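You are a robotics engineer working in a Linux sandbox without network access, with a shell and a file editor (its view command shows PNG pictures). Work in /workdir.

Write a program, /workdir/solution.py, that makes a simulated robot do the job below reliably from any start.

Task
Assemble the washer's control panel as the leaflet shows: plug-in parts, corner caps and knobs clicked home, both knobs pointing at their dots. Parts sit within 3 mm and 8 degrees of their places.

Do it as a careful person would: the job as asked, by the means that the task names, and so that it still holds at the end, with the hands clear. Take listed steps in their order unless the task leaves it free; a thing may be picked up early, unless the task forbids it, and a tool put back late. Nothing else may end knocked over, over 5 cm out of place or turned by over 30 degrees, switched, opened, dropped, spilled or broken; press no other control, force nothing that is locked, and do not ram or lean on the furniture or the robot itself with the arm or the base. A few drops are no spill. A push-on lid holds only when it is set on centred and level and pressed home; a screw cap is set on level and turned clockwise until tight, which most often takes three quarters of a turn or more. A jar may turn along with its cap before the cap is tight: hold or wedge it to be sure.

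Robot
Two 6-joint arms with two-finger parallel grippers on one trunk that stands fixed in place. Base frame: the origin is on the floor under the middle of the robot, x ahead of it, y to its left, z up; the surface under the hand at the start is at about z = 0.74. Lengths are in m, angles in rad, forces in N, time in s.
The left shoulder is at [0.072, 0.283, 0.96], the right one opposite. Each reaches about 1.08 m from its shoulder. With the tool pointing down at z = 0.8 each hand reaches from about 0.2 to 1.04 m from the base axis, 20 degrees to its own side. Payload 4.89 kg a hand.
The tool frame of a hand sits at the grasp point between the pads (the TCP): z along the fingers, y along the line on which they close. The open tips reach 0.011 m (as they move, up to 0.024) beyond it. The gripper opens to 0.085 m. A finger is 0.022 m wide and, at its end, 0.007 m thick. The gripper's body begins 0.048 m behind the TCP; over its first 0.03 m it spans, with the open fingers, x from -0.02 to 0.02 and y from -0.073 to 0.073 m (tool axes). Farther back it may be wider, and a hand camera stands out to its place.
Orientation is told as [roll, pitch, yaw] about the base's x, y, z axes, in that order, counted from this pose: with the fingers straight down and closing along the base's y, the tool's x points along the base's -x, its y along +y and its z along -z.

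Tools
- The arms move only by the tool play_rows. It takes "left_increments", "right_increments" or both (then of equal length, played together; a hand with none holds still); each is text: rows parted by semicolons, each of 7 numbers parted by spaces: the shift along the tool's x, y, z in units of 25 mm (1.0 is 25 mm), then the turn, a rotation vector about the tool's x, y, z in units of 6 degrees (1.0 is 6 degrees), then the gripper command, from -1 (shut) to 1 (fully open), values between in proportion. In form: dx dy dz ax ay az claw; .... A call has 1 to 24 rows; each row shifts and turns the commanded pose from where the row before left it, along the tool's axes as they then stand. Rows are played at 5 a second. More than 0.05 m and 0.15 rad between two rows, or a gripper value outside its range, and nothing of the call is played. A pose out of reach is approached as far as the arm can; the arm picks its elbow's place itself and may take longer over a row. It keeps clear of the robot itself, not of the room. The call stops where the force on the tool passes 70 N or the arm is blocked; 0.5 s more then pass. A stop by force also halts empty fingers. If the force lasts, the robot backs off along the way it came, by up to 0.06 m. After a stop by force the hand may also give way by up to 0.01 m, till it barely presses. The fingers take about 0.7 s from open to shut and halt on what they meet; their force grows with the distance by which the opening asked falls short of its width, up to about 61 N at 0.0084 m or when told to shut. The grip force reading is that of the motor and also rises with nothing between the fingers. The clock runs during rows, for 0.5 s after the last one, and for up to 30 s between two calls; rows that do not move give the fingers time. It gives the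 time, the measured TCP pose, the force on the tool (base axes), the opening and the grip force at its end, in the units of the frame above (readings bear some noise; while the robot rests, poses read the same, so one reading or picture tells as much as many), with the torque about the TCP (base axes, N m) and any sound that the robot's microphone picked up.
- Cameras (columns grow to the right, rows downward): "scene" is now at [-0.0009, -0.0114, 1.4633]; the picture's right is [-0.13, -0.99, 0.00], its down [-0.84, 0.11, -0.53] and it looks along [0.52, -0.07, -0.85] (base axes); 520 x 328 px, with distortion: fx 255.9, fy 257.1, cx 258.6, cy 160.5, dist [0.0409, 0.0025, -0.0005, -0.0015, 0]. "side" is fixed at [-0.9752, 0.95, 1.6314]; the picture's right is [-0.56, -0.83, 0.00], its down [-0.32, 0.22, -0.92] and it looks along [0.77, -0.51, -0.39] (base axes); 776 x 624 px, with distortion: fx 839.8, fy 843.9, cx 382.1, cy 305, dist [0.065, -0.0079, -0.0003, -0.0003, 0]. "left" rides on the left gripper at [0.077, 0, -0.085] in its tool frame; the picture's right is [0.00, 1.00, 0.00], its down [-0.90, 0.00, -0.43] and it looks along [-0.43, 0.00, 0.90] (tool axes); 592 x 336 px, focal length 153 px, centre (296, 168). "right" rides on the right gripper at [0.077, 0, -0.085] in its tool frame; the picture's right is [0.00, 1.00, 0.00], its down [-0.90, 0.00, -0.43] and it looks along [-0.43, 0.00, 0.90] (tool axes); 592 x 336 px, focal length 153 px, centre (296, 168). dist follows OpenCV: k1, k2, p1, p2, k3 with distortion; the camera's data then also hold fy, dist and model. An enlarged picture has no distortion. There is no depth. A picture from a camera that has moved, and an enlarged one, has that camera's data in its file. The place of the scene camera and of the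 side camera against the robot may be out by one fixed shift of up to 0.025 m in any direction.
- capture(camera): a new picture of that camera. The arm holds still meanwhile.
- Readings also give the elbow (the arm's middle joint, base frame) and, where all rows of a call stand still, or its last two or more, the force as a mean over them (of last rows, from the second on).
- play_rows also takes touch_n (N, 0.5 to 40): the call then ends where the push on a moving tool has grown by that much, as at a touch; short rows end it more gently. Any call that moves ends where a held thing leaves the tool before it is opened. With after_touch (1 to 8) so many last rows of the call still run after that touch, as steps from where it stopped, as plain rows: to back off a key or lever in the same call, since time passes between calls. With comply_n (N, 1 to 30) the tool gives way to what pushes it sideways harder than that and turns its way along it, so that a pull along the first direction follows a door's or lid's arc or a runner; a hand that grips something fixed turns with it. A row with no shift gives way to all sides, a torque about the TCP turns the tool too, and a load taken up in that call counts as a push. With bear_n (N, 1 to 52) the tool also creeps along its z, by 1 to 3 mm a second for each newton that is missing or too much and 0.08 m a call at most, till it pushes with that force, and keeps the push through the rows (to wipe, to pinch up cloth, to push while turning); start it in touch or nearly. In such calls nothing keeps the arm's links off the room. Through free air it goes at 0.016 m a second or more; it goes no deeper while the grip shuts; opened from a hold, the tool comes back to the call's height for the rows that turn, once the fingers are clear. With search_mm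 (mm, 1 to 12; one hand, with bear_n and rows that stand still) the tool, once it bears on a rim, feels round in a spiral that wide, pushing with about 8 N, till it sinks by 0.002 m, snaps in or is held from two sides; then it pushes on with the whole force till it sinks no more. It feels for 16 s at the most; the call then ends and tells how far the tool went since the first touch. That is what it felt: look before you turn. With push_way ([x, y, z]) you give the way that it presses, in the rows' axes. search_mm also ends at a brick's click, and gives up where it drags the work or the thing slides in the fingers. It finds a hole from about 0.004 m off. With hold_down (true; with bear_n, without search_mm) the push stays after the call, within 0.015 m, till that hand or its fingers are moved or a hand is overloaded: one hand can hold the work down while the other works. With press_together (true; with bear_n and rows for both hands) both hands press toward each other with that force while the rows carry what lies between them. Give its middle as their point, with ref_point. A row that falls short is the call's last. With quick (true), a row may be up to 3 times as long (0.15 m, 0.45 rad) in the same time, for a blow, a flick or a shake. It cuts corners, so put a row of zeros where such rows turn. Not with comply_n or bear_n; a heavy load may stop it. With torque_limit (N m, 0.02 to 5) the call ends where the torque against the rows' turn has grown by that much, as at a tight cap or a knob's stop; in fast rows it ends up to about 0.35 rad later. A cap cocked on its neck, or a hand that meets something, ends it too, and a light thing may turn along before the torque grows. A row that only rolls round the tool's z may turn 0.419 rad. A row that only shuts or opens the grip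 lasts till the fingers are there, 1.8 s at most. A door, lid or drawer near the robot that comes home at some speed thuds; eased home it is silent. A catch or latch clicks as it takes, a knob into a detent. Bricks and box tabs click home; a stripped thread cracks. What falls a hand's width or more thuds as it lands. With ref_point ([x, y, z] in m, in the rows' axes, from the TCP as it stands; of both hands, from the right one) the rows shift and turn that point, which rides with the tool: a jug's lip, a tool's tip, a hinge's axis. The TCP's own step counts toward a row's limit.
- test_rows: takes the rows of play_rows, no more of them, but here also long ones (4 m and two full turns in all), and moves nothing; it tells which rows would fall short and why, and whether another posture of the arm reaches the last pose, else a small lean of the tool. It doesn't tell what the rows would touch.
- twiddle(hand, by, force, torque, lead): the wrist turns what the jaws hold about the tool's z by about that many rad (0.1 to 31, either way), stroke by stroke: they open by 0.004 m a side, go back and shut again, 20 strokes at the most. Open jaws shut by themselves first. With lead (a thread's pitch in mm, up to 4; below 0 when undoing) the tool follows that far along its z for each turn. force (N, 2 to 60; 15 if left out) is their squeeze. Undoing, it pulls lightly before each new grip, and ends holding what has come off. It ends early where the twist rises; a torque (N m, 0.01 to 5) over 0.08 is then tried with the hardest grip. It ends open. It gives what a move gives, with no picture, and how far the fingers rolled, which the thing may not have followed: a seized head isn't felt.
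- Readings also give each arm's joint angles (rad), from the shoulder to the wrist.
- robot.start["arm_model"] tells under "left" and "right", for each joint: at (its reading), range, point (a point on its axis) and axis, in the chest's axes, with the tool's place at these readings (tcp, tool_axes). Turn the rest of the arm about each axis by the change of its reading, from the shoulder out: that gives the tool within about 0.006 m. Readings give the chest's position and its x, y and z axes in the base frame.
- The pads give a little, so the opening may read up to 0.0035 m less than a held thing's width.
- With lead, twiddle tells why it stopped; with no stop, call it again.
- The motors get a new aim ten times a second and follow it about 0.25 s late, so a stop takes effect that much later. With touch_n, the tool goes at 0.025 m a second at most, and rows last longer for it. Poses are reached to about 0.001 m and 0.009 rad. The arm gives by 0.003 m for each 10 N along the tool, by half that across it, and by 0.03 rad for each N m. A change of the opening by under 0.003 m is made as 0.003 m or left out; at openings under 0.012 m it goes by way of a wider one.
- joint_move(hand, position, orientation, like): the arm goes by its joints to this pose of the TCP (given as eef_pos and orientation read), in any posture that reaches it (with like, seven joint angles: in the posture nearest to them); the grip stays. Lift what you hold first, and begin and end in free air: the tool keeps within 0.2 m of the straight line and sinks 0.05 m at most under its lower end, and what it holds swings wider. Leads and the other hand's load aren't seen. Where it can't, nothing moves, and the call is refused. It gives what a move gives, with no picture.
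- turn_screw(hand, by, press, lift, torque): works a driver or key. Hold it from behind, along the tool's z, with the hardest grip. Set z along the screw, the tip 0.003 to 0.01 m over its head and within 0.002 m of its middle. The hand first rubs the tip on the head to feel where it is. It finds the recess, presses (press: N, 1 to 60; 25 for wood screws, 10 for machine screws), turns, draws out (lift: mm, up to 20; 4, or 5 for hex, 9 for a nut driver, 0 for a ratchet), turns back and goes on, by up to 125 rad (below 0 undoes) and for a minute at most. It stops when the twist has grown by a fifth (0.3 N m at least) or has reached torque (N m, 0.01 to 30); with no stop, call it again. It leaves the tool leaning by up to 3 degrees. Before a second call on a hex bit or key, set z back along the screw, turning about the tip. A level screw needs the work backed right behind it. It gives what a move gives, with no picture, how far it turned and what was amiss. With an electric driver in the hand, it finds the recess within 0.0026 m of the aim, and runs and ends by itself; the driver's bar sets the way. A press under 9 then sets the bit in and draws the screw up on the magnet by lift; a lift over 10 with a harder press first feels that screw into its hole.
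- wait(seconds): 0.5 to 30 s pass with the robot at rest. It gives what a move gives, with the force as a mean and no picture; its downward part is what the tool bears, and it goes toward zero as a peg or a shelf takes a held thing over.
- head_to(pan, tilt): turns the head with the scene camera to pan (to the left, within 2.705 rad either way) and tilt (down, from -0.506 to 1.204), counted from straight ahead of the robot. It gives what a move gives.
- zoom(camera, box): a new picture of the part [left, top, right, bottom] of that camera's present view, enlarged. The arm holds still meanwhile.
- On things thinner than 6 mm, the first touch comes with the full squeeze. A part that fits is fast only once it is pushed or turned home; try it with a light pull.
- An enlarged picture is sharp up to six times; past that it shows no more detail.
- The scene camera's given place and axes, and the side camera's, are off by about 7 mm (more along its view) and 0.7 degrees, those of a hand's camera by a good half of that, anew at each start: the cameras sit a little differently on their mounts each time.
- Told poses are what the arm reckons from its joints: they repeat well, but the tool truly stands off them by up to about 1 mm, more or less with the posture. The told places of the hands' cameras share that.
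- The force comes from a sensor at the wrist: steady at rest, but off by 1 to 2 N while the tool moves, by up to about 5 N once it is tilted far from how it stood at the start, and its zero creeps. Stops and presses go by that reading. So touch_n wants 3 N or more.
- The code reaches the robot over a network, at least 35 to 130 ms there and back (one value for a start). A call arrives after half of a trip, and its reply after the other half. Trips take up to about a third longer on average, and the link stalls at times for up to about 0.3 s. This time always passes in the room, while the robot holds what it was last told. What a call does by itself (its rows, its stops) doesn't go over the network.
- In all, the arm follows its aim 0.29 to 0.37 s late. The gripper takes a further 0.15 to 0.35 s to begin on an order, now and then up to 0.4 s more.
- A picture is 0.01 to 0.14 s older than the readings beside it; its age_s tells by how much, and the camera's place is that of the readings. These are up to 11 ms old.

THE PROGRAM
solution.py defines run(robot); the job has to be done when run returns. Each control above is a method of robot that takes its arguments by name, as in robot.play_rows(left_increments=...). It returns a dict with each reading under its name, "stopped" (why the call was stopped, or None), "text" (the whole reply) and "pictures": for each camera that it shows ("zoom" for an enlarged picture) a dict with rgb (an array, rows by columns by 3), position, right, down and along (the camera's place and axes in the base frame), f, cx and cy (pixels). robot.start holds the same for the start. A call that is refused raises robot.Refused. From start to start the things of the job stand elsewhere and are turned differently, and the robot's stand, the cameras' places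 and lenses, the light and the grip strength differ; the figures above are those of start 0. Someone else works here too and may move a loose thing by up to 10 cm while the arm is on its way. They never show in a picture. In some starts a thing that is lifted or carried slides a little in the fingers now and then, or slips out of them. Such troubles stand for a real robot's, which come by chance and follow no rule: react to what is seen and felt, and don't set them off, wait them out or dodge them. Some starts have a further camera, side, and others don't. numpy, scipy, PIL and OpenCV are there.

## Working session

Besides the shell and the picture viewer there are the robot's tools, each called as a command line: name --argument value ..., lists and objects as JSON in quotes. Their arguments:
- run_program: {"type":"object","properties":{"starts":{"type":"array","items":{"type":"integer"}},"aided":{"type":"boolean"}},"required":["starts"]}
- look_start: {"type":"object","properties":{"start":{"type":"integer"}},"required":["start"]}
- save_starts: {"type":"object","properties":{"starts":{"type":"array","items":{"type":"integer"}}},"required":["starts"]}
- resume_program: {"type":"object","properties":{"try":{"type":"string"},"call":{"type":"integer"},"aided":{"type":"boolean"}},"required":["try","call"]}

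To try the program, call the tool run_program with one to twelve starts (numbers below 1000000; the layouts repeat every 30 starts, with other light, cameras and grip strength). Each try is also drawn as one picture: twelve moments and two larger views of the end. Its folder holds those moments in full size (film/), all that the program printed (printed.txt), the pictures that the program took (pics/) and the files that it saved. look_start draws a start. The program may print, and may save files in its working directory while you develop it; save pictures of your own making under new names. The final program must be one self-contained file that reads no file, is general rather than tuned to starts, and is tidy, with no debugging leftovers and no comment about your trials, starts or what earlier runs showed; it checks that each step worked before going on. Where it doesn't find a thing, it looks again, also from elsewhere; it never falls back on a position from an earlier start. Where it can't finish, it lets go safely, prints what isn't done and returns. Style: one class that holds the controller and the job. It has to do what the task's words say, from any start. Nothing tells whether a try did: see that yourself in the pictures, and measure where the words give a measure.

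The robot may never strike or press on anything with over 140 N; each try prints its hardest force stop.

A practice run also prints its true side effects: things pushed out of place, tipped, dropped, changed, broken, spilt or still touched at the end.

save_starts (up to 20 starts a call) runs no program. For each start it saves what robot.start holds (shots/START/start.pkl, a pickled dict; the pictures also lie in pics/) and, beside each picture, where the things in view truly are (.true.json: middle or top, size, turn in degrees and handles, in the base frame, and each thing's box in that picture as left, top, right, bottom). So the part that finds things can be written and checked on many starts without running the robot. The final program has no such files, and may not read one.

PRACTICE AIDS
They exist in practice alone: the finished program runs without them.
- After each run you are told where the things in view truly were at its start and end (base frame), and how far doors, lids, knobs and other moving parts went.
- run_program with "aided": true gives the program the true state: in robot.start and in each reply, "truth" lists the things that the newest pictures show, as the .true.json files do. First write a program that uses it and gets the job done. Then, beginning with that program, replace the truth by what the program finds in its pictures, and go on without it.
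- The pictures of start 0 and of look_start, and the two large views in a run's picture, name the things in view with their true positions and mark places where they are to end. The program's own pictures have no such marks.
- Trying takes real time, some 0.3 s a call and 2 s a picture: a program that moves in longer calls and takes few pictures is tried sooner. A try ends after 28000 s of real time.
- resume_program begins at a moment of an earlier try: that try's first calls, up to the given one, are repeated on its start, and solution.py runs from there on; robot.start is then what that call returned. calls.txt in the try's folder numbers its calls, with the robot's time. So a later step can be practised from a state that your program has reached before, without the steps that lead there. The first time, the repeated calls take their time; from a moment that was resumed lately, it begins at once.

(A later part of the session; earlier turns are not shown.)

```bash
cd /workdir && cat src/p3_vision.py
```

```text
# ---------------------------------------------------------------- predicting what a camera sees


def project(view, points, camera=None):
    camera = view.camera if camera is None else camera
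    local = (points - camera[:3, 3]) @ camera[:3, :3]
    return local[..., :2] / np.maximum(local[..., 2:], 1e-3) * view.f + view.centre


def rays(view, pixels):
    pixels = np.asarray(pixels, float)
    return unit(np.concatenate([(pixels - view.centre) / view.f, np.ones(pixels.shape[:-1] + (1,))], -1)
                @ view.camera[:3, :3].T)


def on_plane(view, pixels, z):
    way, eye = rays(view, pixels), view.camera[:3, 3]
    return eye + way * ((z - eye[2]) / np.minimum(way[..., 2:], -1e-3))


def in_frame(view, pixels, margin=3):
    return ((pixels >= margin) & (pixels <= view.size - 1 - margin)).all(-1)


def span(body, eye, ways):
    """Where rays enter and leave a convex solid, and through which faces."""
    rate = ways @ body.normals.T
    rate[np.abs(rate) < 1e-9] = 1e-9
    reach = (body.offsets - body.normals @ eye) / rate
    entries, exits = np.where(rate < 0, reach, -np.inf), np.where(rate > 0, reach, np.inf)
    return entries.max(1), exits.min(1), entries.argmax(1), exits.argmin(1)


def cast(scene, eye, ways):
    """Distance, shaded colour and index in scene (-1: the table) of what each ray meets first."""
    depth = np.where(ways[:, 2] < -1e-3, (TABLE_Z - 0.5 * MM - eye[2]) / np.minimum(ways[:, 2], -1e-3), 9.0)
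    colour = np.tile(np.array(PAINT["table"], float), (len(ways), 1))
    owner = np.full(len(ways), -1)
    for index, (model, T) in enumerate(scene):
        start, local = apply(inverse(T), eye), ways @ T[:3, :3]
        for body in model:
            to_middle = body.middle - start
            near = np.flatnonzero(to_middle @ to_middle - (local @ to_middle) ** 2 < body.radius ** 2)
            if not len(near):
                continue
            enter, leave, face, _ = span(body, start, local[near])
            normal = body.normals[face]
            for hole in body.holes:
                first, last, _, wall = span(hole, start, local[near])
                within = (first <= enter + 1e-6) & (enter < last)
                enter = np.where(within, last + 2e-6, enter)
                normal[within] = -hole.normals[wall[within]]
            hit = (enter < leave) & (enter > 0) & (enter < depth[near])
            depth[near[hit]], owner[near[hit]] = enter[hit], index
            colour[near[hit]] = body.colour * (0.6 + 0.4 * (normal[hit] @ T[2, :3]))[:, None]
    return depth, colour, owner


def segments(body, eye):
    """The creases of a solid and, if it is round, the two lines of its outline."""
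    facing = body.normals[:-2] @ eye > body.offsets[:-2]
    upright = facing != np.roll(facing, 1) if body.smooth else np.ones(len(facing), bool)
    return (np.vstack([body.lower, body.upper, body.lower[upright]]),
            np.vstack([np.roll(body.lower, -1, 0), np.roll(body.upper, -1, 0), body.upper[upright]]))


def tones(rgb):
    """Colours as two hue values and a weak brightness value, so that shadows count for little."""
    mix = np.array([[0.71, -0.71, 0.0], [0.41, 0.41, -0.82], [0.2, 0.2, 0.2]], np.float32)
    return np.log(np.asarray(rgb, np.float32) + 10.0) @ mix.T


def outline(view, model, T, others=(), spacing=5.0):
    """Points on the model's visible edges, each with its direction in the picture and the contrast expected."""
    eye = view.camera[:3, 3]
    local_eye = apply(inverse(T), eye)
    lines = [segments(b, local_eye) for body in model for b in (body, *body.holes)]
    a, b = np.vstack([line[0] for line in lines]), np.vstack([line[1] for line in lines])
    run = project(view, apply(T, b)) - project(view, apply(T, a))
    length = np.minimum(np.linalg.norm(run, axis=1), 1500.0)
    ends = np.cumsum(length)
    marks = np.arange(spacing / 2, ends[-1], spacing)
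    k = np.searchsorted(ends, marks)
    points = b[k] + (a[k] - b[k]) * ((ends[k] - marks) / length[k])[:, None]
    pixels = project(view, apply(T, points))
    keep = in_frame(view, pixels)
    points, pixels, normals = points[keep], pixels[keep], unit(run[k[keep]])[:, ::-1] * (1, -1)
    depth, colour, owner = (x.reshape(3, len(points), *x.shape[1:]) for x in cast(
        [(model, T), view.fingers, *others], eye, rays(view, np.vstack([pixels, pixels - 1.5 * normals, pixels + 1.5 * normals]))))
    contrast = tones(colour[2]) - tones(colour[1])
    strength = np.linalg.norm(contrast, axis=1)
    distance = np.linalg.norm(apply(T, points) - eye, axis=1)
    keep = (depth[0] > distance - 0.4 * MM) & (strength > 0.1) & (owner == 0).any(0)
    keep &= ~((owner > 0) & (depth < distance - 3 * MM)).any(0)
    return Bag(view=view, points=points[keep], normals=normals[keep], contrast=unit(contrast[keep]),
               strength=strength[keep])


# ---------------------------------------------------------------- fitting models to pictures


def sample(image, pixels):
    pixels = np.asarray(pixels, np.float32)
    flat = pixels.reshape(-1, 2)
    rows = np.vstack([flat, np.zeros((-len(flat) % 256 + 256, 2), np.float32)]).reshape(-1, 256, 2)
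    values = cv2.remap(image, rows, None, cv2.INTER_LINEAR, borderMode=cv2.BORDER_REPLICATE)
    return values.reshape(-1, *image.shape[2:])[:len(flat)].reshape(*pixels.shape[:-1], *image.shape[2:])


def match(edges, T, reach):
    """Find each predicted edge point in the picture, within reach pixels across the edge."""
    view, steps = edges.view, np.arange(-reach - 3, reach + 4)
    pixels = project(view, apply(T, edges.points))
    across = pixels[:, None] + steps[:, None] * edges.normals[:, None]
    along = 1.5 * edges.normals[:, None, ::-1] * (1, -1)
    profile = sum(sample(view.smooth, across + side * along) for side in (-1, 0, 1)) / 3
    toned = tones(profile)
    score = np.einsum("nkc,nc->nk", toned[:, 4:] - toned[:, :-4], edges.contrast)[:, 1:-1]
    slope = np.linalg.norm(profile[:, 2:] - profile[:, :-2], axis=2)[:, 1:-1]
    before, peak, after = slope[:, :-2], slope[:, 1:-1], slope[:, 2:]
    score = np.where((peak >= before) & (peak > after), score / np.minimum(edges.strength, 0.6)[:, None], 0.0)
    best = (np.minimum(score, 0.8) * (1 - 0.4 * (steps[3:-3] / reach) ** 2)).argmax(1)
    rows = np.arange(len(best))
    before, peak, after = before[rows, best], peak[rows, best], after[rows, best]
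    offset = steps[3:-3][best] + np.clip((after - before) / (4 * peak - 2 * before - 2 * after + 1e-6), -0.5, 0.5)
    edges.found = pixels + offset[:, None] * edges.normals
    edges.weight = np.clip((score[rows, best] - 0.1) / 0.3, 0.0, 1.0)
    return edges


def misses(edges, T, camera=None):
    return ((project(edges.view, apply(T, edges.points), camera) - edges.found) * edges.normals).sum(1)


def solve(residuals, weight, leeway, scale):
    """Robust least squares from zero; leeway is how far each unknown is expected to be from it."""
    leeway = np.asarray(leeway, float)
    x, free = np.zeros(len(leeway)), np.flatnonzero(leeway > 0)
    for _ in range(2):
        r = residuals(x)
        J = np.array([(residuals(x + 1e-5 * np.eye(len(x))[i]) - r) / 1e-5 for i in free]).T
        step = np.zeros(len(free))
        for _ in range(6):
            w = weight / (1 + ((r + J @ step) / scale) ** 2) ** 2
            step = -np.linalg.solve(J.T @ (J * w[:, None]) + np.diag(leeway[free] ** -2),
                                    J.T @ (w * r) + x[free] * leeway[free] ** -2)
        x[free] += step
    return x


FLAT, FREE = (0.01, 0.01, 0, 0, 0, 0.2), (0.003, 0.003, 0.003, 0.1, 0.1, 0.1)


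def fit(views, model, T, others=(), leeway=FLAT, reaches=(8, 5, 3), axes=np.eye(3)):
    """Settle the model on its edges; gives its pose, the share of the edges that agree and their number."""
    def moved(x):
        return nudged(T, np.r_[axes @ x[:3], axes @ x[3:]])

    share, count = 0.0, 0
    for reach in reaches:
        sets = [match(e, T, reach) for e in (outline(v, model, T, others) for v in views) if len(e.points)]
        count = sum(len(e.points) for e in sets)
        if count < 12:
            return Bag(pose=T, share=0.0, count=count)
        weight = np.concatenate([e.weight for e in sets])
        T = moved(solve(lambda x: np.concatenate([misses(e, moved(x)) for e in sets]), weight, leeway, reach / 2))
        share = np.mean((np.abs(np.concatenate([misses(e, T) for e in sets])) < 1.3) * weight)
    return Bag(pose=T, share=share, count=count)


def sweep(view, model, poses, others=(), radius=0.01):
    """Slide the model over the table round each of the poses; gives (score, pose) for each, the best first."""
    pixel = np.linalg.norm(poses[0][:3, 3] - view.camera[:3, 3]) / view.f
    step = max(2.0 * pixel, radius / 12)
    toned = tones(cv2.GaussianBlur(view.rgb, (0, 0), 0.6 * step / pixel))
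    slopes = [cv2.Sobel(toned, cv2.CV_32F, *order) * (0.3 * step / pixel) for order in ((1, 0), (0, 1))]
    line = np.arange(-np.ceil(radius / step), np.ceil(radius / step) + 1) * step
    grid = np.array([(x, y, 0.0) for x in line for y in line])
    results = []
    for T in poses:
        edges = outline(view, model, T, others, spacing=6.0)
        if len(edges.points) < 10:
            results.append((0.0, T))
            continue
        some = slice(None, None, len(edges.points) // 250 + 1)
        pixels = project(view, apply(T, edges.points[some]) + grid[:, None])
        score = sum((sample(slope, pixels) * edges.contrast[some]).sum(2) * edges.normals[some, i]
                    for i, slope in enumerate(slopes))
        score = (np.clip(score / np.minimum(edges.strength[some], 0.6), -0.3, 1.0) * in_frame(view, pixels, 0)).mean(1)
        results.append((score.max(), shift(*grid[score.argmax()]) @ T))
    return sorted(results, key=lambda result: -result[0])


def refit(view, model, T, others, leeway=FLAT):
    """Fit a model that is near the pose T; if it does not settle well, slide it about first."""
    found = fit([view], model, T, others, leeway)
    if found.share < 0.55:
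        turns = [nudged(T, np.radians([0, 0, 0, 0, 0, a])) for a in range(-4, 5)]
        again = fit([view], model, sweep(view, model, turns, others, 0.012)[0][1], others, leeway)
        return again if again.share > found.share + 0.05 else found
    return found


# ---------------------------------------------------------------- finding things on the table


def top_view(view, z, pixel=1.5 * MM, reach=0.45):
    """The picture laid out on a level plane: its colours, where they are valid, and each cell's place."""
    eye = view.camera[:3, 3]
    line = np.arange(-1, 1, pixel / min(reach, 1.2 * (eye[2] - z))) * min(reach, 1.2 * (eye[2] - z))
    places = np.stack(np.meshgrid(eye[0] + line, eye[1] + line, [z], indexing="ij"), -1)[:, :, 0]
    pixels = project(view, places)
    return sample(view.smooth, pixels), in_frame(view, pixels, 1), places


def find_plate(view, thing, z=TABLE_Z):
    """The board or the fascia, with its foot at the height z, by the large patch of its colour."""
    colours, valid, places = top_view(view, z + 0.008, 3 * MM)
    toned = tones(colours)[..., :2]
    table, own = tones(PAINT["table"])[:2], tones(PAINT[thing.paint])[:2]
    mask = valid & (np.linalg.norm(toned - own, axis=2) < np.linalg.norm(toned - table, axis=2))
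    mask = cv2.morphologyEx(mask.astype(np.uint8), cv2.MORPH_CLOSE, np.ones((5, 5), np.uint8))
    count, labels = cv2.connectedComponents(cv2.morphologyEx(mask, cv2.MORPH_OPEN, np.ones((5, 5), np.uint8)))
    best = Bag(pose=None, share=0.0)
    for label in range(1, count):
        patch = places[labels == label][:, :2].astype(np.float32)
        (x, y), sides, heading = cv2.minAreaRect(patch)
        if 0.18 < max(sides) < 0.38 and 0.05 < min(sides) < 0.16:
            heading += 90 * (sides[0] < sides[1])
            poses = [shift(x, y, z) @ spin("z", heading + half + a) for half in (0, 180) for a in range(-6, 7, 2)]
            for _, guess in sweep(view, thing.model, poses, radius=0.012 + abs(0.3 - max(sides)) / 2)[:3]:
                found = fit([view], thing.model, guess, reaches=(5, 3, 3))
                best = found if found.share > best.share and found.count > 100 else best
    return best


def find_leaflet(view, near):
    poses = [shift(*near) @ spin("z", heading) for heading in range(-114, -65, 6)]
    guess = sweep(view, LEAFLET.model, poses, radius=0.2)[0][1]
    guess = sweep(view, LEAFLET.model, [guess @ spin("z", a) for a in range(-6, 7, 2)], radius=0.03)[0][1]
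    return fit([view], LEAFLET.model, guess, reaches=(8, 5, 3))


def blobs(view, scene):
    """What stands out from the table where the things of the scene do not hide it, and a test of whether a place
    was in plain view."""
    pixel = 1.5 * MM
    colours, valid, places = top_view(view, TABLE_Z + 0.012, pixel)
    eye, origin, hidden = view.camera[:3, 3], places[0, 0], np.zeros(valid.shape, np.uint8)
    for model, T in scene:
        for body in model:
            way = apply(T, np.vstack([body.lower, body.upper])) - eye
            shadow = (eye + way * (origin - eye)[2] / np.minimum(way[:, 2:], -0.02) - origin) / pixel
            cv2.fillConvexPoly(hidden, cv2.convexHull(np.int32(shadow[:, 1::-1].round())), 1)
    plain = cv2.erode(np.uint8(valid), np.ones((25, 25), np.uint8), borderValue=0) & (1 - hidden)
    plain &= (np.linalg.norm((places - eye)[..., :2], axis=2) < 0.72 * (eye - origin)[2]) & (places[..., 0] > 0.2)
    valid &= cv2.dilate(hidden, np.ones((5, 5), np.uint8)) == 0

    def in_view(place):
        return bool(plain[tuple(np.clip(np.int32((place - origin)[:2] / pixel), 0, np.array(plain.shape) - 1))])

    if valid.sum() < 500:
        return [], lambda place: False
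    toned = tones(colours)
    toned -= np.median(toned[valid], axis=0)
    coarse = np.uint8(np.clip((toned * valid[..., None])[::2, ::2] * 100 + 128, 0, 255))
    ground = cv2.resize(cv2.medianBlur(coarse, 33), valid.shape[::-1]) / 100 - 1.28
    contrast = np.linalg.norm((toned - ground) * (1, 1, 0.5), axis=2) * valid
    mask = cv2.morphologyEx(np.uint8(contrast > 0.19), cv2.MORPH_CLOSE, np.ones((3, 3), np.uint8))
    count, labels, stats, _ = cv2.connectedComponentsWithStats(
        cv2.morphologyEx(mask, cv2.MORPH_OPEN, np.ones((3, 3), np.uint8)))
    found = []
    for label in range(1, count):
        if stats[label, 4] * pixel ** 2 > 90e-6 and stats[label, 2:4].max() * pixel < 0.12:
            within = labels == label
            core = within & (contrast >= np.median(contrast[within]))
            rim = places[within & (cv2.erode(np.uint8(within), np.ones((3, 3), np.uint8)) == 0)][::3]
            found.append(Bag(place=places[within].mean(0), area=within.sum() * pixel ** 2,
                             tone=np.median(toned[core], axis=0) + tones(PAINT["table"]),
                             cloud=np.vstack([rim + z * UP for z in (-0.008, 0.006, 0.02)])))
    return [blob for blob in found if in_view(blob.place)], in_view


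def usual_area(part):
    length, width, height = part.size
    return length * (width + height) * (0.59 if part.round else 0.78)


def unlikeness(blob, part):
    """How far a blob's colour and size are from a part's."""
    own = tones(PAINT[part.paint])
    leeway = 0.1 + 0.1 * np.linalg.norm(own[:2])
    return np.hypot(np.linalg.norm((blob.tone - own) / (leeway, leeway, 0.2)), np.log(blob.area / usual_area(part)) / 0.35)


def postures(view, part, place, others):
    """The ways in which the part may be resting at this place, the best fit first."""
    flare = np.degrees((np.ptp(part.cloud[:, 0]) - part.size[0]) / 2 / part.size[2])
    sides = [spin("x", 0), spin("x", 180), spin("x", 90 + flare)] + ([] if part.round else [spin("y", 90)])
    fits = []
    for side in sides:
        standing = abs(side[2, 2]) > 0.5
        span_of_turns = 360 / len(part.turns) if standing else 360
        headings = [0] if span_of_turns < 45 else np.arange(0, span_of_turns, 10)
        guesses = sweep(view, part.model, [resting(part, spin("z", a) @ side, place) for a in headings], others, 0.014)
        tried = []
        for score, guess in guesses[:8]:
            if score > 0.6 * guesses[0][0] and all(np.trace(T[:3, :3].T @ guess[:3, :3]) < 2.7 for T in tried):
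                tried.append(guess)
                fits.append(fit([view], part.model, guess, others, leeway_of(part, guess)))
    return sorted(fits, key=lambda found: -found.share)


def leeway_of(part, T):
    """How far a part that rests near the pose T may be from it; turns that change nothing are left out."""
    return FLAT[:5] + (FLAT[5] * (len(part.turns) < 12 or abs(T[2, 2]) < 0.9),)


def faces(view, part, T):
    """Whether the camera has a good view of the part's top."""
    return unit(view.camera[:3, 3] - apply(T, (0, 0, part.size[2]))) @ T[:3, 2] > 0.38


def marked(view, part, T):
    """How much lighter the marks on the part's top look than the ground between them."""
    light, dark = (np.median(tones(sample(view.smooth, project(view, apply(T, p))))[:, 2]) for p in part.marks)
    return light - dark


def pointing(view, T, others):
    """The fit of a knob that stands near T and may point anywhere."""
    turns = [T @ spin("z", angle) for angle in range(0, 360, 3)]
    scores = ndimage.gaussian_filter1d([marked(view, KNOB, turn) for turn in turns], 2, mode="wrap")
    return fit([view], KNOB.model, turns[scores.argmax()], others, (0.002, 0.002, 0.001, 0, 0, 0.2), (14, 8, 4, 3))


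# ---------------------------------------------------------------- portraits of the board and the fascia


def seating(views, part, T, others):
    """The fit of a part that should be in its seat at T, but may stand higher. Portraits of the plate that holds it
    are first lined up by that plate."""
    leeway = FREE
    if part is not FASCIA:
        views = [Bag(**{**vars(view), "camera": views[-1].plate @ inverse(view.plate) @ view.camera}) for view in views]
        leeway = (0.0002, 0.0002, 0.004, 0, 0, leeway_of(part, T)[5])
    fits = [fit(views, part.model, shift(z=z) @ T, others, leeway, (4, 3, 3)) for z in np.linspace(0, part.mouth, 4)]
    return max(fits, key=lambda found: found.share / (0.8 if found is fits[0] else 1))


def novelty(before, after, paint, ground):
    """For each pixel of a plate's later portrait: 1 where something of this paint has come onto the ground, else -1."""
    places = on_plane(after, np.stack(np.meshgrid(*map(np.arange, after.size)), -1), after.plate[2, 3] + 0.015)
    old = tones(sample(before.smooth, project(before, apply(before.plate @ inverse(after.plate), places)))) * (1, 1, 1.5)
    new = tones(cv2.GaussianBlur(after.rgb, (0, 0), 1.1)) * (1, 1, 1.5)
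    new -= np.median(new - old, axis=(0, 1))
    gap = np.linalg.norm(np.maximum(np.maximum(cv2.erode(old, None) - new, new - cv2.dilate(old, None)), 0), axis=2)
    own, other, table = (np.linalg.norm((new - tones(PAINT[name]))[..., :2], axis=2) for name in (paint, ground, "table"))
    return np.float32(np.clip(gap * (own < np.minimum(other + 0.2, table + 0.1)) / 0.12 - 1, -1, 1))


def likeness(view, paint):
    """For each pixel: 1 where it looks more like this paint than like the table and the board, else -1."""
    own, *others = (np.linalg.norm(tones(view.smooth) - tones(PAINT[name]), axis=2) for name in (paint, "table", "pcb", "cream"))
    return np.float32(np.clip((np.min(others, axis=0) - own) / 0.1, -1, 1))


def support(views, points):
    """How strongly the pictures' evidence speaks for something being at each of the points."""
    pixels = [project(view, points) for view in views]
    return sum(sample(view.evidence, at) * in_frame(view, at, 0) for view, at in zip(views, pixels)) / len(views)


def newcomer(views, plate, part):
    """Where the part has come to lie on or against the plate, or None."""
    step = 3 * MM
    places = apply(plate, np.moveaxis(np.mgrid[-60:61, -28:29, 2:27], 0, -1) * step)
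    score = ndimage.gaussian_filter(support(views, places), 0.3 * np.sort(part.size)[1] / step, mode="constant", cval=-1)
    log('newcomer', round(float(score.max()), 2))
    if score.max() < 0.15:
        return None
    patches = ndimage.label(score > 0.5 * score.max())[0]
    return places[patches == patches.flat[score.argmax()]].mean(0)


def crease_field(view, blur):
    """The direction of the picture's edges, as a vector at twice their angle."""
    gx, gy = (cv2.Sobel(tones(view.smooth), cv2.CV_32F, *order) for order in ((1, 0), (0, 1)))
    field = np.dstack([(gy * gy - gx * gx).sum(2), -2 * (gx * gy).sum(2)])
    return cv2.GaussianBlur(field / (np.linalg.norm(field, axis=2, keepdims=True) + 0.08), (0, 0), blur)


def creases(body, spacing):
    """Points along a solid's edges, as rows of: place, direction, and the normals of the two faces that meet there;
    and which of them lie on the flank of a round solid."""
    sides, count = body.normals[:-2], len(body.lower)
    a = np.vstack([body.lower, body.upper, body.lower])
    run = np.vstack([np.roll(body.lower, -1, 0), np.roll(body.upper, -1, 0), body.upper]) - a
    others = np.vstack([[-UP] * count, [UP] * count, np.roll(sides, 1, 0)])
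    length = np.linalg.norm(run, axis=1)
    marks = np.arange(spacing / 2, length.sum(), spacing)
    k = np.searchsorted(length.cumsum(), marks)
    places = a[k] + run[k] * (1 - (length.cumsum()[k] - marks) / length[k])[:, None]
    return np.stack([places, unit(run[k]), np.tile(sides, (3, 1))[k], others[k]], 1), body.smooth & (k >= 2 * count)


def swarm(merit, turns, places, radius, jolts, random):
    """Guessed poses whose best tenth breeds the next round, with ever smaller jolts; gives the best first."""
    for size in jolts:
        kept = np.repeat(np.argsort(-merit(turns.as_matrix(), places, size))[:len(places) // 10], 10)
        jolt = random.normal(0, size, (2, *places.shape)) * (np.arange(len(places)) % 10 > 0)[:, None]
        turns, places = Rotation.from_rotvec(jolt[0] / radius) * turns[kept], places[kept] + 0.7 * jolt[1]
    return np.array([pose(at, turn) for at, turn in zip(places[::10], turns[::10].as_rotvec())])


def tumble_search(part, middle, portraits, views, random):
    """Likely poses of a part that may lie any way up near this middle: those that fill what is new in the portraits
    and have their edges where the views show edges."""
    bodies = [body for body in part.model if np.ptp(bounds([body])[:, 2]) > 2.5 * MM]
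    centre, spread = bounds(bodies).mean(0), max(4 * MM, 0.2 * part.radius)
    edges, flank = map(np.concatenate, zip(*(creases(body, 0.3 * part.radius) for body in bodies)))
    edges[:, 0] -= centre
    inside = 0.85 * (random.permutation(part.cloud)[:80] - centre)

    def merit(R, places, blur):
        points, ways, *normals = edges.transpose(1, 0, 2)[:, None] @ R.transpose(0, 2, 1)
        points, filling = points + places[:, None], inside @ R.transpose(0, 2, 1) + places[:, None]
        score = 0.3 * len(views) * support(portraits, filling).mean(1)
        for view in views:
            eye, pixels = view.camera[:3, 3], project(view, points)
            one, other = ((normal * (eye - points)).sum(2) > 0 for normal in normals)
            shown = (one != other) | (one & ~flank)
            x, y = np.moveaxis(unit(project(view, points + MM * ways) - pixels), 2, 0)
            sigma = blur * view.f / np.linalg.norm(middle - eye)
            field = sample(crease_field(view, sigma), pixels) * (1 + sigma / 2)
            score += ((field[..., 0] * (x * x - y * y) + field[..., 1] * 2 * x * y) * shown).sum(1) / shown.sum(1)
        return score

    best = swarm(merit, Rotation.from_quat(random.normal(size=(3000, 4))), random.normal(middle, spread, (3000, 3)),
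                 part.radius, np.geomspace(0.7 * spread, 0.1 * spread, 14), random)[0]
    flips = Rotation.create_group("D2" if part.round or part is FASCIA else "O").as_rotvec()
    return [best @ pose(turn=flip) @ shift(*-centre) for flip in flips]
```

```bash
cd /workdir && cat src/p4_arm.py src/p5_control.py
```

```text
# ---------------------------------------------------------------- the arms and the room they take

UPPER_ARM, FOREARM, SIDESTEP, WRIST, HAND, LINK_RADIUS = 0.425, 0.392, 0.134, 0.1, 0.242, 0.05
DOWN = np.diag([-1.0, 1.0, -1.0, 1.0])
LENS = np.array([[0, -0.9029, -0.4299, 0.077], [1, 0, 0, 0], [0, -0.4299, 0.9029, -0.085], [0, 0, 0, 1]])
FRAME, FOCAL = np.array([592.0, 336.0]), 152.8
FULL_WIDTH, SLACK = 0.0852, 0.009
WIDE_SEARCH = dict(rows=(-0.3, -0.05, 0.2), columns=(-0.55, -0.18, 0.18, 0.55))


def tip_reach(width):
    """How far the fingertips stand beyond the TCP at this opening."""
    return np.sqrt(0.0575 ** 2 - (width / 2 - 0.0057) ** 2) - 0.0329


def hand_boxes(width):
    """The gripper as boxes in the tool frame: (low corner, high corner) for each."""
    h, t = width / 2 / MM, tip_reach(width) / MM
    finger = np.array([[-11, h, t - 37.5, 11, h + 7.5, t], [-7.5, h + 7.5, t - 37.5, 7.5, h + 13.5, t - 6],
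                       [-20, h, t - 60, 20, min(h + 33, 73), t - 35]])
    other = finger[:, [0, 4, 2, 3, 1, 5]] * (1, -1, 1, 1, -1, 1)
    body = [[-21, -73, -90, 21, 73, -42], [-38, -45, -145, 38, 45, -88], [30, -16, -135, 107, 16, -85],
            [-59, -17, -131, -30, 17, -82]]
    return np.vstack([finger, other, body]).reshape(-1, 2, 3) * MM


def lowest(boxes, T):
    """The height of the lowest corner of boxes that ride with T."""
    return T[2, 3] + (boxes * T[2, :3]).min(1).sum(1).min()


def finger_model(width):
    return [block(*box.mean(0)[:2], *box[:, 2], (box[1] - box[0])[:2], "finger") for box in hand_boxes(width)[:6] / MM]


def wrist_of(base, at, way):
    """For a tool at this place that points this way: the wrist's middle, the arm's heading, the way to the first
    wrist joint's side, and the way from that joint out to the wrist's middle."""
    wrist = at - HAND * way
    dx, dy = (wrist - base)[:2]
    pan = np.arctan2(dy, dx) + np.sign(base[1]) * np.arcsin(min(SIDESTEP / np.hypot(dx, dy), 1.0))
    ahead, left = np.array([np.cos(pan), np.sin(pan), 0.0]), np.array([-np.sin(pan), np.cos(pan), 0.0])
    return wrist, ahead, left * np.sign(base[1]), unit(np.cross(way, left))


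def roll_of(base, T):
    """The angle of the last joint."""
    outward = wrist_of(base, T[:3, 3], T[:3, 2])[3]
    return np.arctan2(outward @ T[:3, 1], -outward @ T[:3, 0])


def tool_pose(base, at, way, roll):
    T, outward = pose(at), wrist_of(base, at, way)[3]
    T[:3, :3] = np.c_[-outward, np.cross(outward, way), way]
    return T @ pose(turn=(0, 0, roll))


def links(base, T):
    """The forearm and the wrist as pairs of end points, or None where the arm cannot take this pose."""
    way = T[:3, 2]
    wrist, ahead, side, outward = wrist_of(base, T[:3, 3], way)
    joint = wrist - WRIST * outward
    out, up = (joint - base) @ ahead, (joint - base)[2]
    length = np.hypot(out, up)
    if out < 0.1 or np.hypot(out, max(up, 0.0)) < 0.168 or length > UPPER_ARM + FOREARM - 0.008:
        return None
    if abs(way @ side) > 0.9 or abs(roll_of(base, T)) > 2.98:
        return None
    lift = np.arctan2(up, out) + np.arccos((UPPER_ARM ** 2 + length ** 2 - FOREARM ** 2) / (2 * UPPER_ARM * length))
    chain = [base + UPPER_ARM * (np.cos(lift) * ahead + np.sin(lift) * UP), joint + SIDESTEP * side, joint, wrist,
             wrist + 0.1 * way]
    return np.array([chain[:-1], chain[1:]]).transpose(1, 0, 2)


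def between(base, A, B, stride=0.045):
    """Tool poses from A (left out) to B, close enough for rows; the last joint never passes through its stop."""
    rolls = roll_of(base, A), roll_of(base, B)
    count = max(1, int(np.ceil(np.linalg.norm(B[:3, 3] - A[:3, 3]) / stride)))
    while True:
        poses = [tool_pose(base, A[:3, 3] * (1 - s) + B[:3, 3] * s, unit(A[:3, 2] * (1 - s) + B[:3, 2] * s),
                           rolls[0] * (1 - s) + rolls[1] * s) for s in np.arange(1, count + 1) / count]
        cosine = min(np.trace(P[:3, :3].T @ Q[:3, :3]) / 2 - 0.5 for P, Q in zip([A] + poses, poses))
        turn = np.arccos(min(cosine, 1.0))
        if turn < 0.145 or count > 200:
            return poses
        count = int(count * turn / 0.14) + 1


def clearance(T, boxes, points, most=0.02):
    """The gap between boxes that ride with T and the points; below zero for a clash."""
    local = (points - T[:3, 3]) @ T[:3, :3]
    local = local[((local > boxes[:, 0].min(0) - most) & (local < boxes[:, 1].max(0) + most)).all(1)][:, None]
    outside = np.maximum(boxes[:, 0] - local, local - boxes[:, 1])
    return (np.linalg.norm(np.maximum(outside, 0), axis=2) + np.minimum(outside.max(2), 0)).min(initial=most)


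def room(base, T, boxes, points):
    """The gap that the gripper's boxes and the arm keep to the points; below zero for a clash or out of reach."""
    chain = links(base, T)
    if chain is None or lowest(boxes, T) < TABLE_Z + 2 * MM:
        return -1.0
    x, y, _ = np.vstack([chain[:, 1], T[:3, 3]]).T
    if (x < 0.12).any() or (y * np.sign(base[1]) < 0.064 - 0.8 * x).any():  # the trunk's and the other arm's ground
        return -1.0
    gap = chain[..., 2].min() - LINK_RADIUS - TABLE_Z
    high = points[points[:, 2] > chain[..., 2].min() - LINK_RADIUS - 0.03]
    if len(high):
        run, to = chain[:, 1] - chain[:, 0], high[:, None] - chain[:, 0]
        along = np.clip((to * run).sum(2) / (run * run).sum(1), 0, 1)
        gap = min(gap, np.linalg.norm(to - along[..., None] * run, axis=2).min() - LINK_RADIUS)
    return min(gap, clearance(T, boxes, points))


def grasps(part, T):
    """Ways to take a part that rests at T: plumb, leaning, or at a slant that lets the hand tip it a quarter turn
    towards upright. Each has the tool's pose, the width between the fingers and how the part is turned afterwards."""
    level = T[:3, 0] if abs(T[2, 0]) < 0.5 else T[:3, 2]
    spot = shift(*middle_of(part, T)[:2], TABLE_Z) @ spin("z", np.degrees(np.arctan2(level[1], level[0])))
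    spot = T if T[2, 2] > 0.5 else spot
    drum = part.round and abs(T[2, 2]) > 0.5
    found = []
    for heading in range(0, 360, 30 if drum else 90):
        F = spot @ spin("z", heading)
        length, width, height = part.size if drum else np.abs(F[:3, :3].T @ T[:3, :3]).round() @ part.size
        if width > 0.06 or (part.round and abs(F[:3, 1] @ T[:3, 2]) > 0.5):
            continue
        ways = [("plumb", 0, 0), ("leaning", 30, 0), ("leaning", 30, 180)]
        if T[2, 2] < -0.5 or F[:3, 0] @ T[:3, 2] > 0.5:
            ways += [("tipping", 55, 0), ("tipping", 48, 0), ("tipping", 35, 180)]
        for style, slant, roll in ways:
            floor, back = 0.011 * np.sin(np.radians(slant)) + 3 * MM, 0.011 * np.cos(np.radians(slant)) + 3 * MM
            tip, after = shift(z=max(floor, height - part.bite)), T
            if style == "tipping":
                tip = shift(max(back - length / 2, -3 * MM), 0, max(floor, height / 2 - 3 * MM))
                after = F @ spin("y", -90) @ inverse(F) @ T
            tool = F @ tip @ spin("y", slant) @ DOWN @ spin("z", roll) @ shift(z=-tip_reach(width))
            found.append(Bag(style=style, tool=tool, way=-spot[:3, 2], width=width, slack=SLACK, margin=1.5 * MM,
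                             cost=width / 50, after=settled(part, after)))
    return found


def odd_grasps(part, T, points, bases, random):
    """Ways to take a part that lies anyhow among the points: a swarm of guesses closes in on those where the pads
    meet it from opposite sides, well within their edges, the fingers have room and the wrist is within reach."""
    middle, own = middle_of(part, T), apply(T, cloud(part.model, max(1.5 * MM, part.radius / 30)))
    floor = own[:, 2].min() + 2 * MM
    points = points[(np.linalg.norm(points - middle, axis=1) < 0.075) & (points[:, 2] > floor)]

    def judge(R, tips):
        x, y, z = np.float32(np.moveaxis((own - tips[:, None]) @ R, 2, 0))
        beyond = np.maximum(np.abs(x) - 11 * MM, z) + 1.5 * MM
        high, low = np.where(beyond < 2.5 * MM, [y, -y], -0.05).max(2)
        width, tips = high + low, tips + R[..., 1] * (high - low)[:, None] / 2
        bulge = np.where(beyond < 5 * MM, [y, -y], -0.05) - 0.2 * np.maximum(beyond, 0)
        weight = np.exp((bulge - bulge.max(2, keepdims=True)) / (0.3 * MM))
        beyond, x, z = ((weight * value).sum(2) / weight.sum(2) for value in (beyond, x, z))  # at the two contacts
        hold, skew = -beyond.max(0), np.hypot(x[0] - x[1], z[0] - z[1]) - 0.1 * width
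        squares = (R[..., 1] @ T[:3, :3]) ** 2
        askew = np.sqrt(np.minimum(1 - squares.max(1), squares[:, 2] if part.round else 1).clip(0))
        cost = np.maximum(skew, 0) + (np.abs(width - 0.035) - 0.027).clip(0) + (1 + R[:, 2, 2] + askew / 2) * 4 * MM
        reach = np.min([np.linalg.norm((tips - HAND * R[..., 2] - base)[:, :2], axis=1) for base in bases], axis=0)
        cost += 0.2 * (np.abs(reach - 0.58) - 0.27).clip(0)
        x, y, z = np.float32(np.moveaxis((points - tips[:, None]) @ R, 2, 0))
        x, y = np.abs(x), np.abs(y) - np.float32(width[:, None] / 2)
        gap = tips[:, 2] - floor - np.abs(R[:, 2, 0]) * 0.011 - np.abs(R[:, 2, 1]) * (width / 2 + 0.01)
        for side, back, front in hand_boxes(0.0)[:3, 1] - (0, 0, tip_reach(0.0)):
            outside = np.maximum(np.maximum(x - side, z - front), np.maximum(y - back - 1.5 * MM, -y))
            gap = np.minimum(gap, outside.min(1, initial=1.0))
        return gap.clip(max=3.5 * MM) + np.minimum(3 * hold, 0.7 * hold).clip(max=2 * MM) - cost, gap, width, tips

    found = []
    for _ in range(3):
        turns = Rotation.from_euler("xyz", random.normal((np.pi, 0, 0), (0.25, 0.35, 9), (1500, 3)))
        best = swarm(lambda R, tips, _: judge(R, tips)[0], turns, random.normal(middle, part.size.max() / 4, (1500, 3)),
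                     0.012, np.geomspace(2 * MM, 0.3 * MM, 11), random)[:40:8]
        for F, merit, gap, width, F[:3, 3] in zip(best, *judge(best[:, :3, :3], best[:, :3, 3])):
            found += [Bag(style="odd", tool=F @ spin("z", roll) @ shift(z=-tip_reach(width)), way=F[:3, 2], width=width,
                          slack=np.clip(gap + 1.5 * MM, 3 * MM, SLACK), margin=-MM, cost=-3 * merit, after=settled(part, T))
                      for roll in (0, 180)]
    return found


class PanelAssembler:
    """Assembles the control panel, by the hand cameras and the wrist's force."""

    def __init__(self, robot):
        self.robot, self.now = robot, robot.start
        chest = np.array(self.now["chest position"])
        self.base = {hand: chest + self.now["arm_model"][hand]["point"][0] for hand in ("left", "right")}
        self.aim = {hand: self.tool(hand) for hand in self.base}
        self.opening = {hand: FULL_WIDTH for hand in self.base}
        self.mount = {hand: np.eye(4) for hand in self.base}
        self.offsets = {hand: [] for hand in self.base}  # of the cameras' told places against the arms' readings
        self.cruise = TABLE_Z + 0.27  # the height that all of a travelling hand stays above
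        self.board = self.leaflet = self.fascia = None  # poses; the fascia's while it lies on the table
        self.seated, self.loose = [], []  # the parts in their seats, and the blobs on the table
        self.awkward = []  # where parts lay that no arm could take
        self.ground = []  # where parts have lain, and so the table is known to be
        self.portraits = {}  # pictures of the board and the fascia as they should be, by the plate's paint
        self.active, self.load, self.clicked, self.bumps = "right", None, False, 0
        self.latest = self.haven = None  # the latest move, and the pose on the table to which its part may go back
        self.random = np.random.default_rng(0)

    # ------------------------------------------------------------ moving

    def tool(self, hand):
        T = pose(self.now[hand + "_eef_pos"])
        T[:3, :3] = Rotation.from_euler("xyz", self.now[hand + "_orientation"]).as_matrix()
        return T @ DOWN

    def play(self, hand, poses, **options):
        """Lead the tool through the poses; gives why it stopped early, or None."""
        claw = 2 * self.opening[hand] / FULL_WIDTH - 1
        for first in range(0, len(poses), 24):
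            rows, aim = [], self.aim[hand]
            for T in poses[first:first + 24]:
                step, aim = inverse(aim) @ T, T
                row = (*step[:3, 3] / 0.025, *turn_of(step) / np.radians(6), claw)
                rows.append(" ".join(f"{value:.6f}" for value in row))
            self.now, self.aim[hand] = self.robot.play_rows(**{hand + "_increments": ";".join(rows)}, **options), aim
            self.clicked |= "snap" in self.now.get("heard", "")
            if self.now.get('heard') or self.now['stopped']: log('    ~', self.now.get('heard'), (self.now['stopped'] or '').replace('the force on the tool changed by as much as was asked; the commanded pose now lies on the row\'s line, as far along as the tool got', 'TOUCH'))  #dev
            stopped, load = self.now["stopped"] or "", self.load
            if stopped:
                self.aim[hand] = self.tool(hand)
            if load and ("left the tool" in stopped or self.now[load.hand + "_grip_width"] < load.kind.size.min() / 2):
                self.load = None
                raise RuntimeError("it slipped out of the fingers")
            if stopped:
                return stopped
        return None

    def move(self, hand, *stations):
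        """Go through free air from station to station, and make sure of the last one."""
        for _ in range(3):
            legs = zip((self.aim[hand], *stations), stations)
            poses = [T for A, B in legs for T in between(self.base[hand], A, B)]
            stopped = self.play(hand, poses + poses[-1:])
            there, stations = self.tool(hand), stations[-1:]
            miss, twist = np.abs(there - poses[-1])[:3, 3].max(), np.linalg.norm(turn_of(inverse(there) @ poses[-1]))
            if not stopped and miss < 1.5 * MM and twist < 0.015:
                return
            self.aim[hand] = there
            if stopped:
                self.bumps, self.cruise = self.bumps + 1, self.cruise + 0.02
            if stopped or miss > 0.02:
                break
        if stopped or miss > 3 * MM or twist > 0.04:
            raise RuntimeError(f"the {hand} arm did not get there ({stopped or 'it fell short'})")

    def trim(self, hand, T, goal):
        """Step what rides with the tool from T to the goal, by the arm's smallest steps; says whether it was there."""
        steps = np.repeat([MM, np.radians(0.5)], 3)
        error = np.r_[goal[:3, 3] - T[:3, 3], turn_of(goal @ inverse(T))] / steps
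        count = np.where(np.abs(error) < (0.58, 0.58, 1.5, 1.0, 1.0, 0.8), 0.0, error.round())
        if count.any():
            poses = between(self.base[hand], self.aim[hand], nudged(self.aim[hand], count * steps))
            if self.play(hand, poses + poses[-1:]):
                raise RuntimeError(f"the {hand} arm was stopped ({self.now['stopped']})")
        return not count.any()

    def lower(self, hand, depth, force=4.0, stride=4 * MM, way=-UP):
        """Sink by this much at most, until the push has grown by force; says whether it has."""
        start, count = self.aim[hand], int(np.ceil(depth / stride))
        stopped = self.play(hand, [shift(*way * depth * (i + 1) / count) @ start for i in range(count)], touch_n=force)
        if stopped:
            self.aim[hand] = shift(*way * ((self.tool(hand) - start)[:3, 3] @ way)) @ start
        return bool(stopped)

    def outfit(self, hand, load):
        """The boxes of a gripper and of what it holds."""
        if not load or load.hand != hand:
            return hand_boxes(self.opening[hand])
        corners = apply(load.held, load.kind.cloud)
        return np.vstack([hand_boxes(load.width), [[corners.min(0), corners.max(0)]]])

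    def route(self, hand, goal, start=None, load=None):
        """Stations that lead up, across and down to the goal clear of everything, or None."""
        base, boxes, points = self.base[hand], self.outfit(hand, load or self.load), self.obstacles()
        start = self.aim[hand] if start is None else start

        def lifted(T):
            return shift(z=max(0.0, height - lowest(boxes, T))) @ T

        for height, bend in product(self.cruise + np.array([0.0, 0.04, 0.1, 0.17, 0.24]), (0.0, -0.1, 0.1, -0.2)):
            A, B = lifted(start), lifted(goal)
            path = between(base, A, B, 0.042)
            if bend:
                M = shift(bend) @ path[len(path) // 2]
                path = between(base, A, M, 0.042) + between(base, M, B, 0.042)
            if all(room(base, lifted(T), boxes, points) > 0.01 for T in path):
                return [A, *map(lifted, path), goal]
        return None

    def travel(self, hand, goal):
        self.park("left" if hand == "right" else "right")
        self.active = hand
        stations = self.route(hand, goal)
        if not stations:
            raise RuntimeError(f"the {hand} arm has no clear way")
        self.move(hand, *stations)

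    def park(self, hand):
        base = self.base[hand]
        rest = tool_pose(base, np.array([0.36, base[1] * 1.55, TABLE_Z + 0.33]), -UP, 0.0)
        if np.linalg.norm(self.aim[hand][:3, 3] - rest[:3, 3]) > 0.02:
            self.move(hand, *self.route(hand, rest) or [rest])

    def grip(self, hand, width):
        self.opening[hand] = min(width, FULL_WIDTH)
        self.play(hand, [self.aim[hand]] * 2)
        return self.now[hand + "_grip_width"]

    # ------------------------------------------------------------ looking

    def look(self, hand, point=None, radius=0.02):
        """An enlarged picture round a point or, without one, of all that the fingers leave free."""
        box = np.array([127.0, 0.0, 465.0, 192.0])
        if point is not None:
            x, y, depth = apply(inverse(self.tool(hand) @ LENS @ self.mount[hand]), point)
            half = FRAME / 2 * np.clip(2 * FOCAL * radius / depth / FRAME[1], 1 / 6, 0.9)
            middle = np.clip(FRAME / 2 + FOCAL * np.array([x, y]) / depth, half, FRAME - half)
            box = np.r_[middle - half, middle + half]
        shot = self.robot.zoom(camera=hand, box=[float(edge) for edge in box])["pictures"]["zoom"]
        told, rgb = pose(shot["position"]), shot["rgb"].astype(np.float32)
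        told[:3, :3] = Rotation.from_matrix(np.c_[shot["right"], shot["down"], shot["along"]]).as_matrix()
        self.offsets[hand].append((told @ inverse(LENS) - self.tool(hand))[:3, 3])
        told = shift(*-np.mean(self.offsets[hand], axis=0)) @ told
        tool = told @ inverse(LENS)
        return Bag(hand=hand, camera=told @ self.mount[hand], tool=tool, f=shot["f"], size=np.array(rgb.shape[1::-1]),
                   centre=np.array([shot["cx"], shot["cy"]]) - 0.5, rgb=rgb, smooth=cv2.GaussianBlur(rgb, (0, 0), 0.8),
                   fingers=(finger_model(self.now[hand + "_grip_width"]), tool))

    def stand_over(self, hand, point, distance, headings, angles=(10, 25), lean=0):
        """Bring the camera to where it sees the point from this far; of the headings the first that will do."""
        base, boxes, points = self.base[hand], self.outfit(hand, self.load), self.obstacles()
        for heading in headings:
            for angle in np.radians(angles):
                sight = LENS[:3, 3] + distance * np.array([-np.sin(angle), 0, np.cos(angle)])
                T = shift(*point) @ spin("z", heading) @ spin("y", lean) @ DOWN @ shift(*-sight)
                if room(base, T, boxes, points) > 0.015 and self.route(hand, T):
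                    self.travel(hand, T)
                    return True
        return False

    def scene(self):
        """The models of the things whose poses are known."""
        placed = [(BOARD, self.board), (LEAFLET, self.leaflet), (FASCIA, self.fascia)]
        placed += [(done.kind, self.board @ done.seat) for done in self.seated]
        return [(thing, T) for thing, T in placed if T is not None]

    def models(self, but=None):
        return [(thing.model, T) for thing, T in self.scene() if thing is not but]

    def obstacles(self):
        points = [np.zeros((1, 3))] + [apply(T, thing.cloud) for thing, T in self.scene()]
        if self.leaflet is not None:
            points.append(BACKDROP + (self.leaflet[0, 3] + 0.22, 0, TABLE_Z))
        return np.vstack(points + [blob.cloud for blob in self.loose])

    def hands_for(self, place):
        """Both hands, the one better placed for it first."""
        def strain(hand):
            away = np.linalg.norm((place - self.base[hand])[:2])
            return away + 10 * max(0.34 - away, 0.0) - 0.1 * (hand == self.active)
        return sorted(self.base, key=strain)

    def overlook(self, place, height=0.42):
        """Bring a camera over the place, looking away from the robot as that shows no glare; gives its hand."""
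        for lean, headings in ((0, (0, -30, 30)), (25, (0, -30, 30)), (0, (-60, 60, -100, 100)), (25, (-60, 60))):
            for hand in self.hands_for(place):
                if self.stand_over(hand, place, height, headings, (12, 24, 33), lean):
                    return hand
        return None

    def face(self):
        """What shows of the panel from above: the thing and its pose on the board."""
        return (BOARD, np.eye(4)) if self.vacant(FASCIA) else (FASCIA, FASCIA.seats[0])

    def vacant(self, part):
        return [seat for seat in part.seats if all(np.abs(done.seat - seat)[:3, 3].max() > MM for done in self.seated)]

    def find_board(self):
        thing, seat = self.face()
        places = [(0.52, 0.0), (0.78, 0.0), (0.35, 0.0), (0.55, -0.3), (0.55, 0.3)]
        for place in places if self.board is None else [self.board[:2, 3], *places]:
            hand = self.overlook(np.r_[place, TABLE_Z], 0.45)
            found = hand and find_plate(self.look(hand), thing, TABLE_Z + seat[2, 3])
            if found and found.share > 0.4:
                self.board = found.pose @ inverse(seat)
                return
        if self.board is None:
            raise RuntimeError("the control board was not found")

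    def find_leaflet(self):
        for beyond, aside in ((0.15, 0.0), (0.22, -0.15), (0.22, 0.15)):
            place = self.board[:3, 3] + (beyond, aside, 0)
            hand = self.overlook(place, 0.47)
            found = hand and find_leaflet(self.look(hand), place + (0.05, 0, 0))
            if found and found.share > 0.55 and found.count > 45:
                self.leaflet, self.cruise = found.pose, TABLE_Z + 0.08
                return
        self.cruise = TABLE_Z + 0.08

    def calibrate(self, hand):
        """Learn how the camera sits on its mount, from views of the board from all sides."""
        sightings = []
        for heading, lean in ((-150, 0), (-75, 0), (0, -20), (75, 0), (150, 0)):
            if self.stand_over(hand, self.board[:3, 3], 0.26, (heading, heading + 20, heading - 20), lean=lean):
                view = self.look(hand)
                guess = sweep(view, BOARD.model, [self.board @ spin("z", a) for a in (-2, 0, 2)], radius=0.02)[0][1]
                found = fit([view], BOARD.model, guess, leeway=(0.01,) * 3 + (0.02,) * 3, reaches=(6, 4, 3))
                if found.share > 0.35:
                    sightings.append((view, found.pose))
        if len(sightings) < 3:
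            raise RuntimeError(f"the {hand} camera did not see the board well")
        for scale in (20.0, 1.5, 1.0):
            sets = [match(outline(view, BOARD.model, T), T, 3) for view, T in sightings]

            def residuals(x):
                board, change = nudged(self.board, x[:6]), pose(x[6:9], x[9:])
                return np.concatenate([misses(edges, board, edges.view.camera @ change) for edges in sets])

            x = solve(residuals, np.concatenate([edges.weight for edges in sets]), FLAT + (0.01,) * 6, scale)
            self.board, change = nudged(self.board, x[:6]), pose(x[6:9], x[9:])
            self.mount[hand] = self.mount[hand] @ change
            for view, _ in sightings:
                view.camera = view.camera @ change
            sightings = [(view, self.board) for view, _ in sightings]

    def scan(self, hand):
        """Bring what is known of the loose things up to date, as far as the camera sees from here."""
        view = self.look(hand)
        if self.fascia is None and self.vacant(FASCIA):
            found = find_plate(view, FASCIA)
            self.fascia = found.pose if found.share > 0.55 else None
        seen, in_view = blobs(view, [view.fingers, *self.models()])
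        self.loose = seen + [old for old in self.loose if not in_view(old.place)
                             and all(np.linalg.norm(old.place - new.place) > 0.015 for new in seen)]

    def lookouts(self, rows=(-0.2, 0.08), columns=(-0.37, 0.0, 0.37)):
        """Places round the board that between them show the table, in a good order."""
        order = 1 if self.active == "right" else -1
        return [self.board[:3, 3] + (beyond, aside, 0) for index, aside in enumerate(columns[::order])
                for beyond in rows[::(-1) ** index]]

    def survey(self, places):
        for place in places:
            hand = self.overlook(place)
            if hand:
                self.scan(hand)

    def portrait(self, hand, thing, T):
        """A picture of the board or the fascia, with the plate's pose as it shows there."""
        view = self.look(hand, T[:3, 3], 0.11)
        found = refit(view, thing.model, T, self.models(but=thing))
        view.plate, view.stand = found.pose if found.share > 0.3 else T, inverse(T) @ self.aim[hand]
        return view

    def portray(self, thing, T):
        """Pictures of the board or the fascia from three sides."""
        views = []
        for hand in sorted(self.base, key=lambda hand: hand != self.active):
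            self.opening[hand], side = FULL_WIDTH, 0.11 * np.sign(self.aim[hand][1, 3] - T[1, 3] + 1e-6)
            for aside in ((0, side, 0), (0.09, 0, 0), (0, -side, 0), (-0.06, 0, 0)):
                if len(views) < 3 and any(self.stand_over(hand, T[:3, 3] + aside, 0.25, (0, -30, 30), (12, 24, 33), lean)
                                          for lean in (0, 25)):
                    views.append(self.portrait(hand, thing, T))
            if len(views) > 1:
                break
        return views
```

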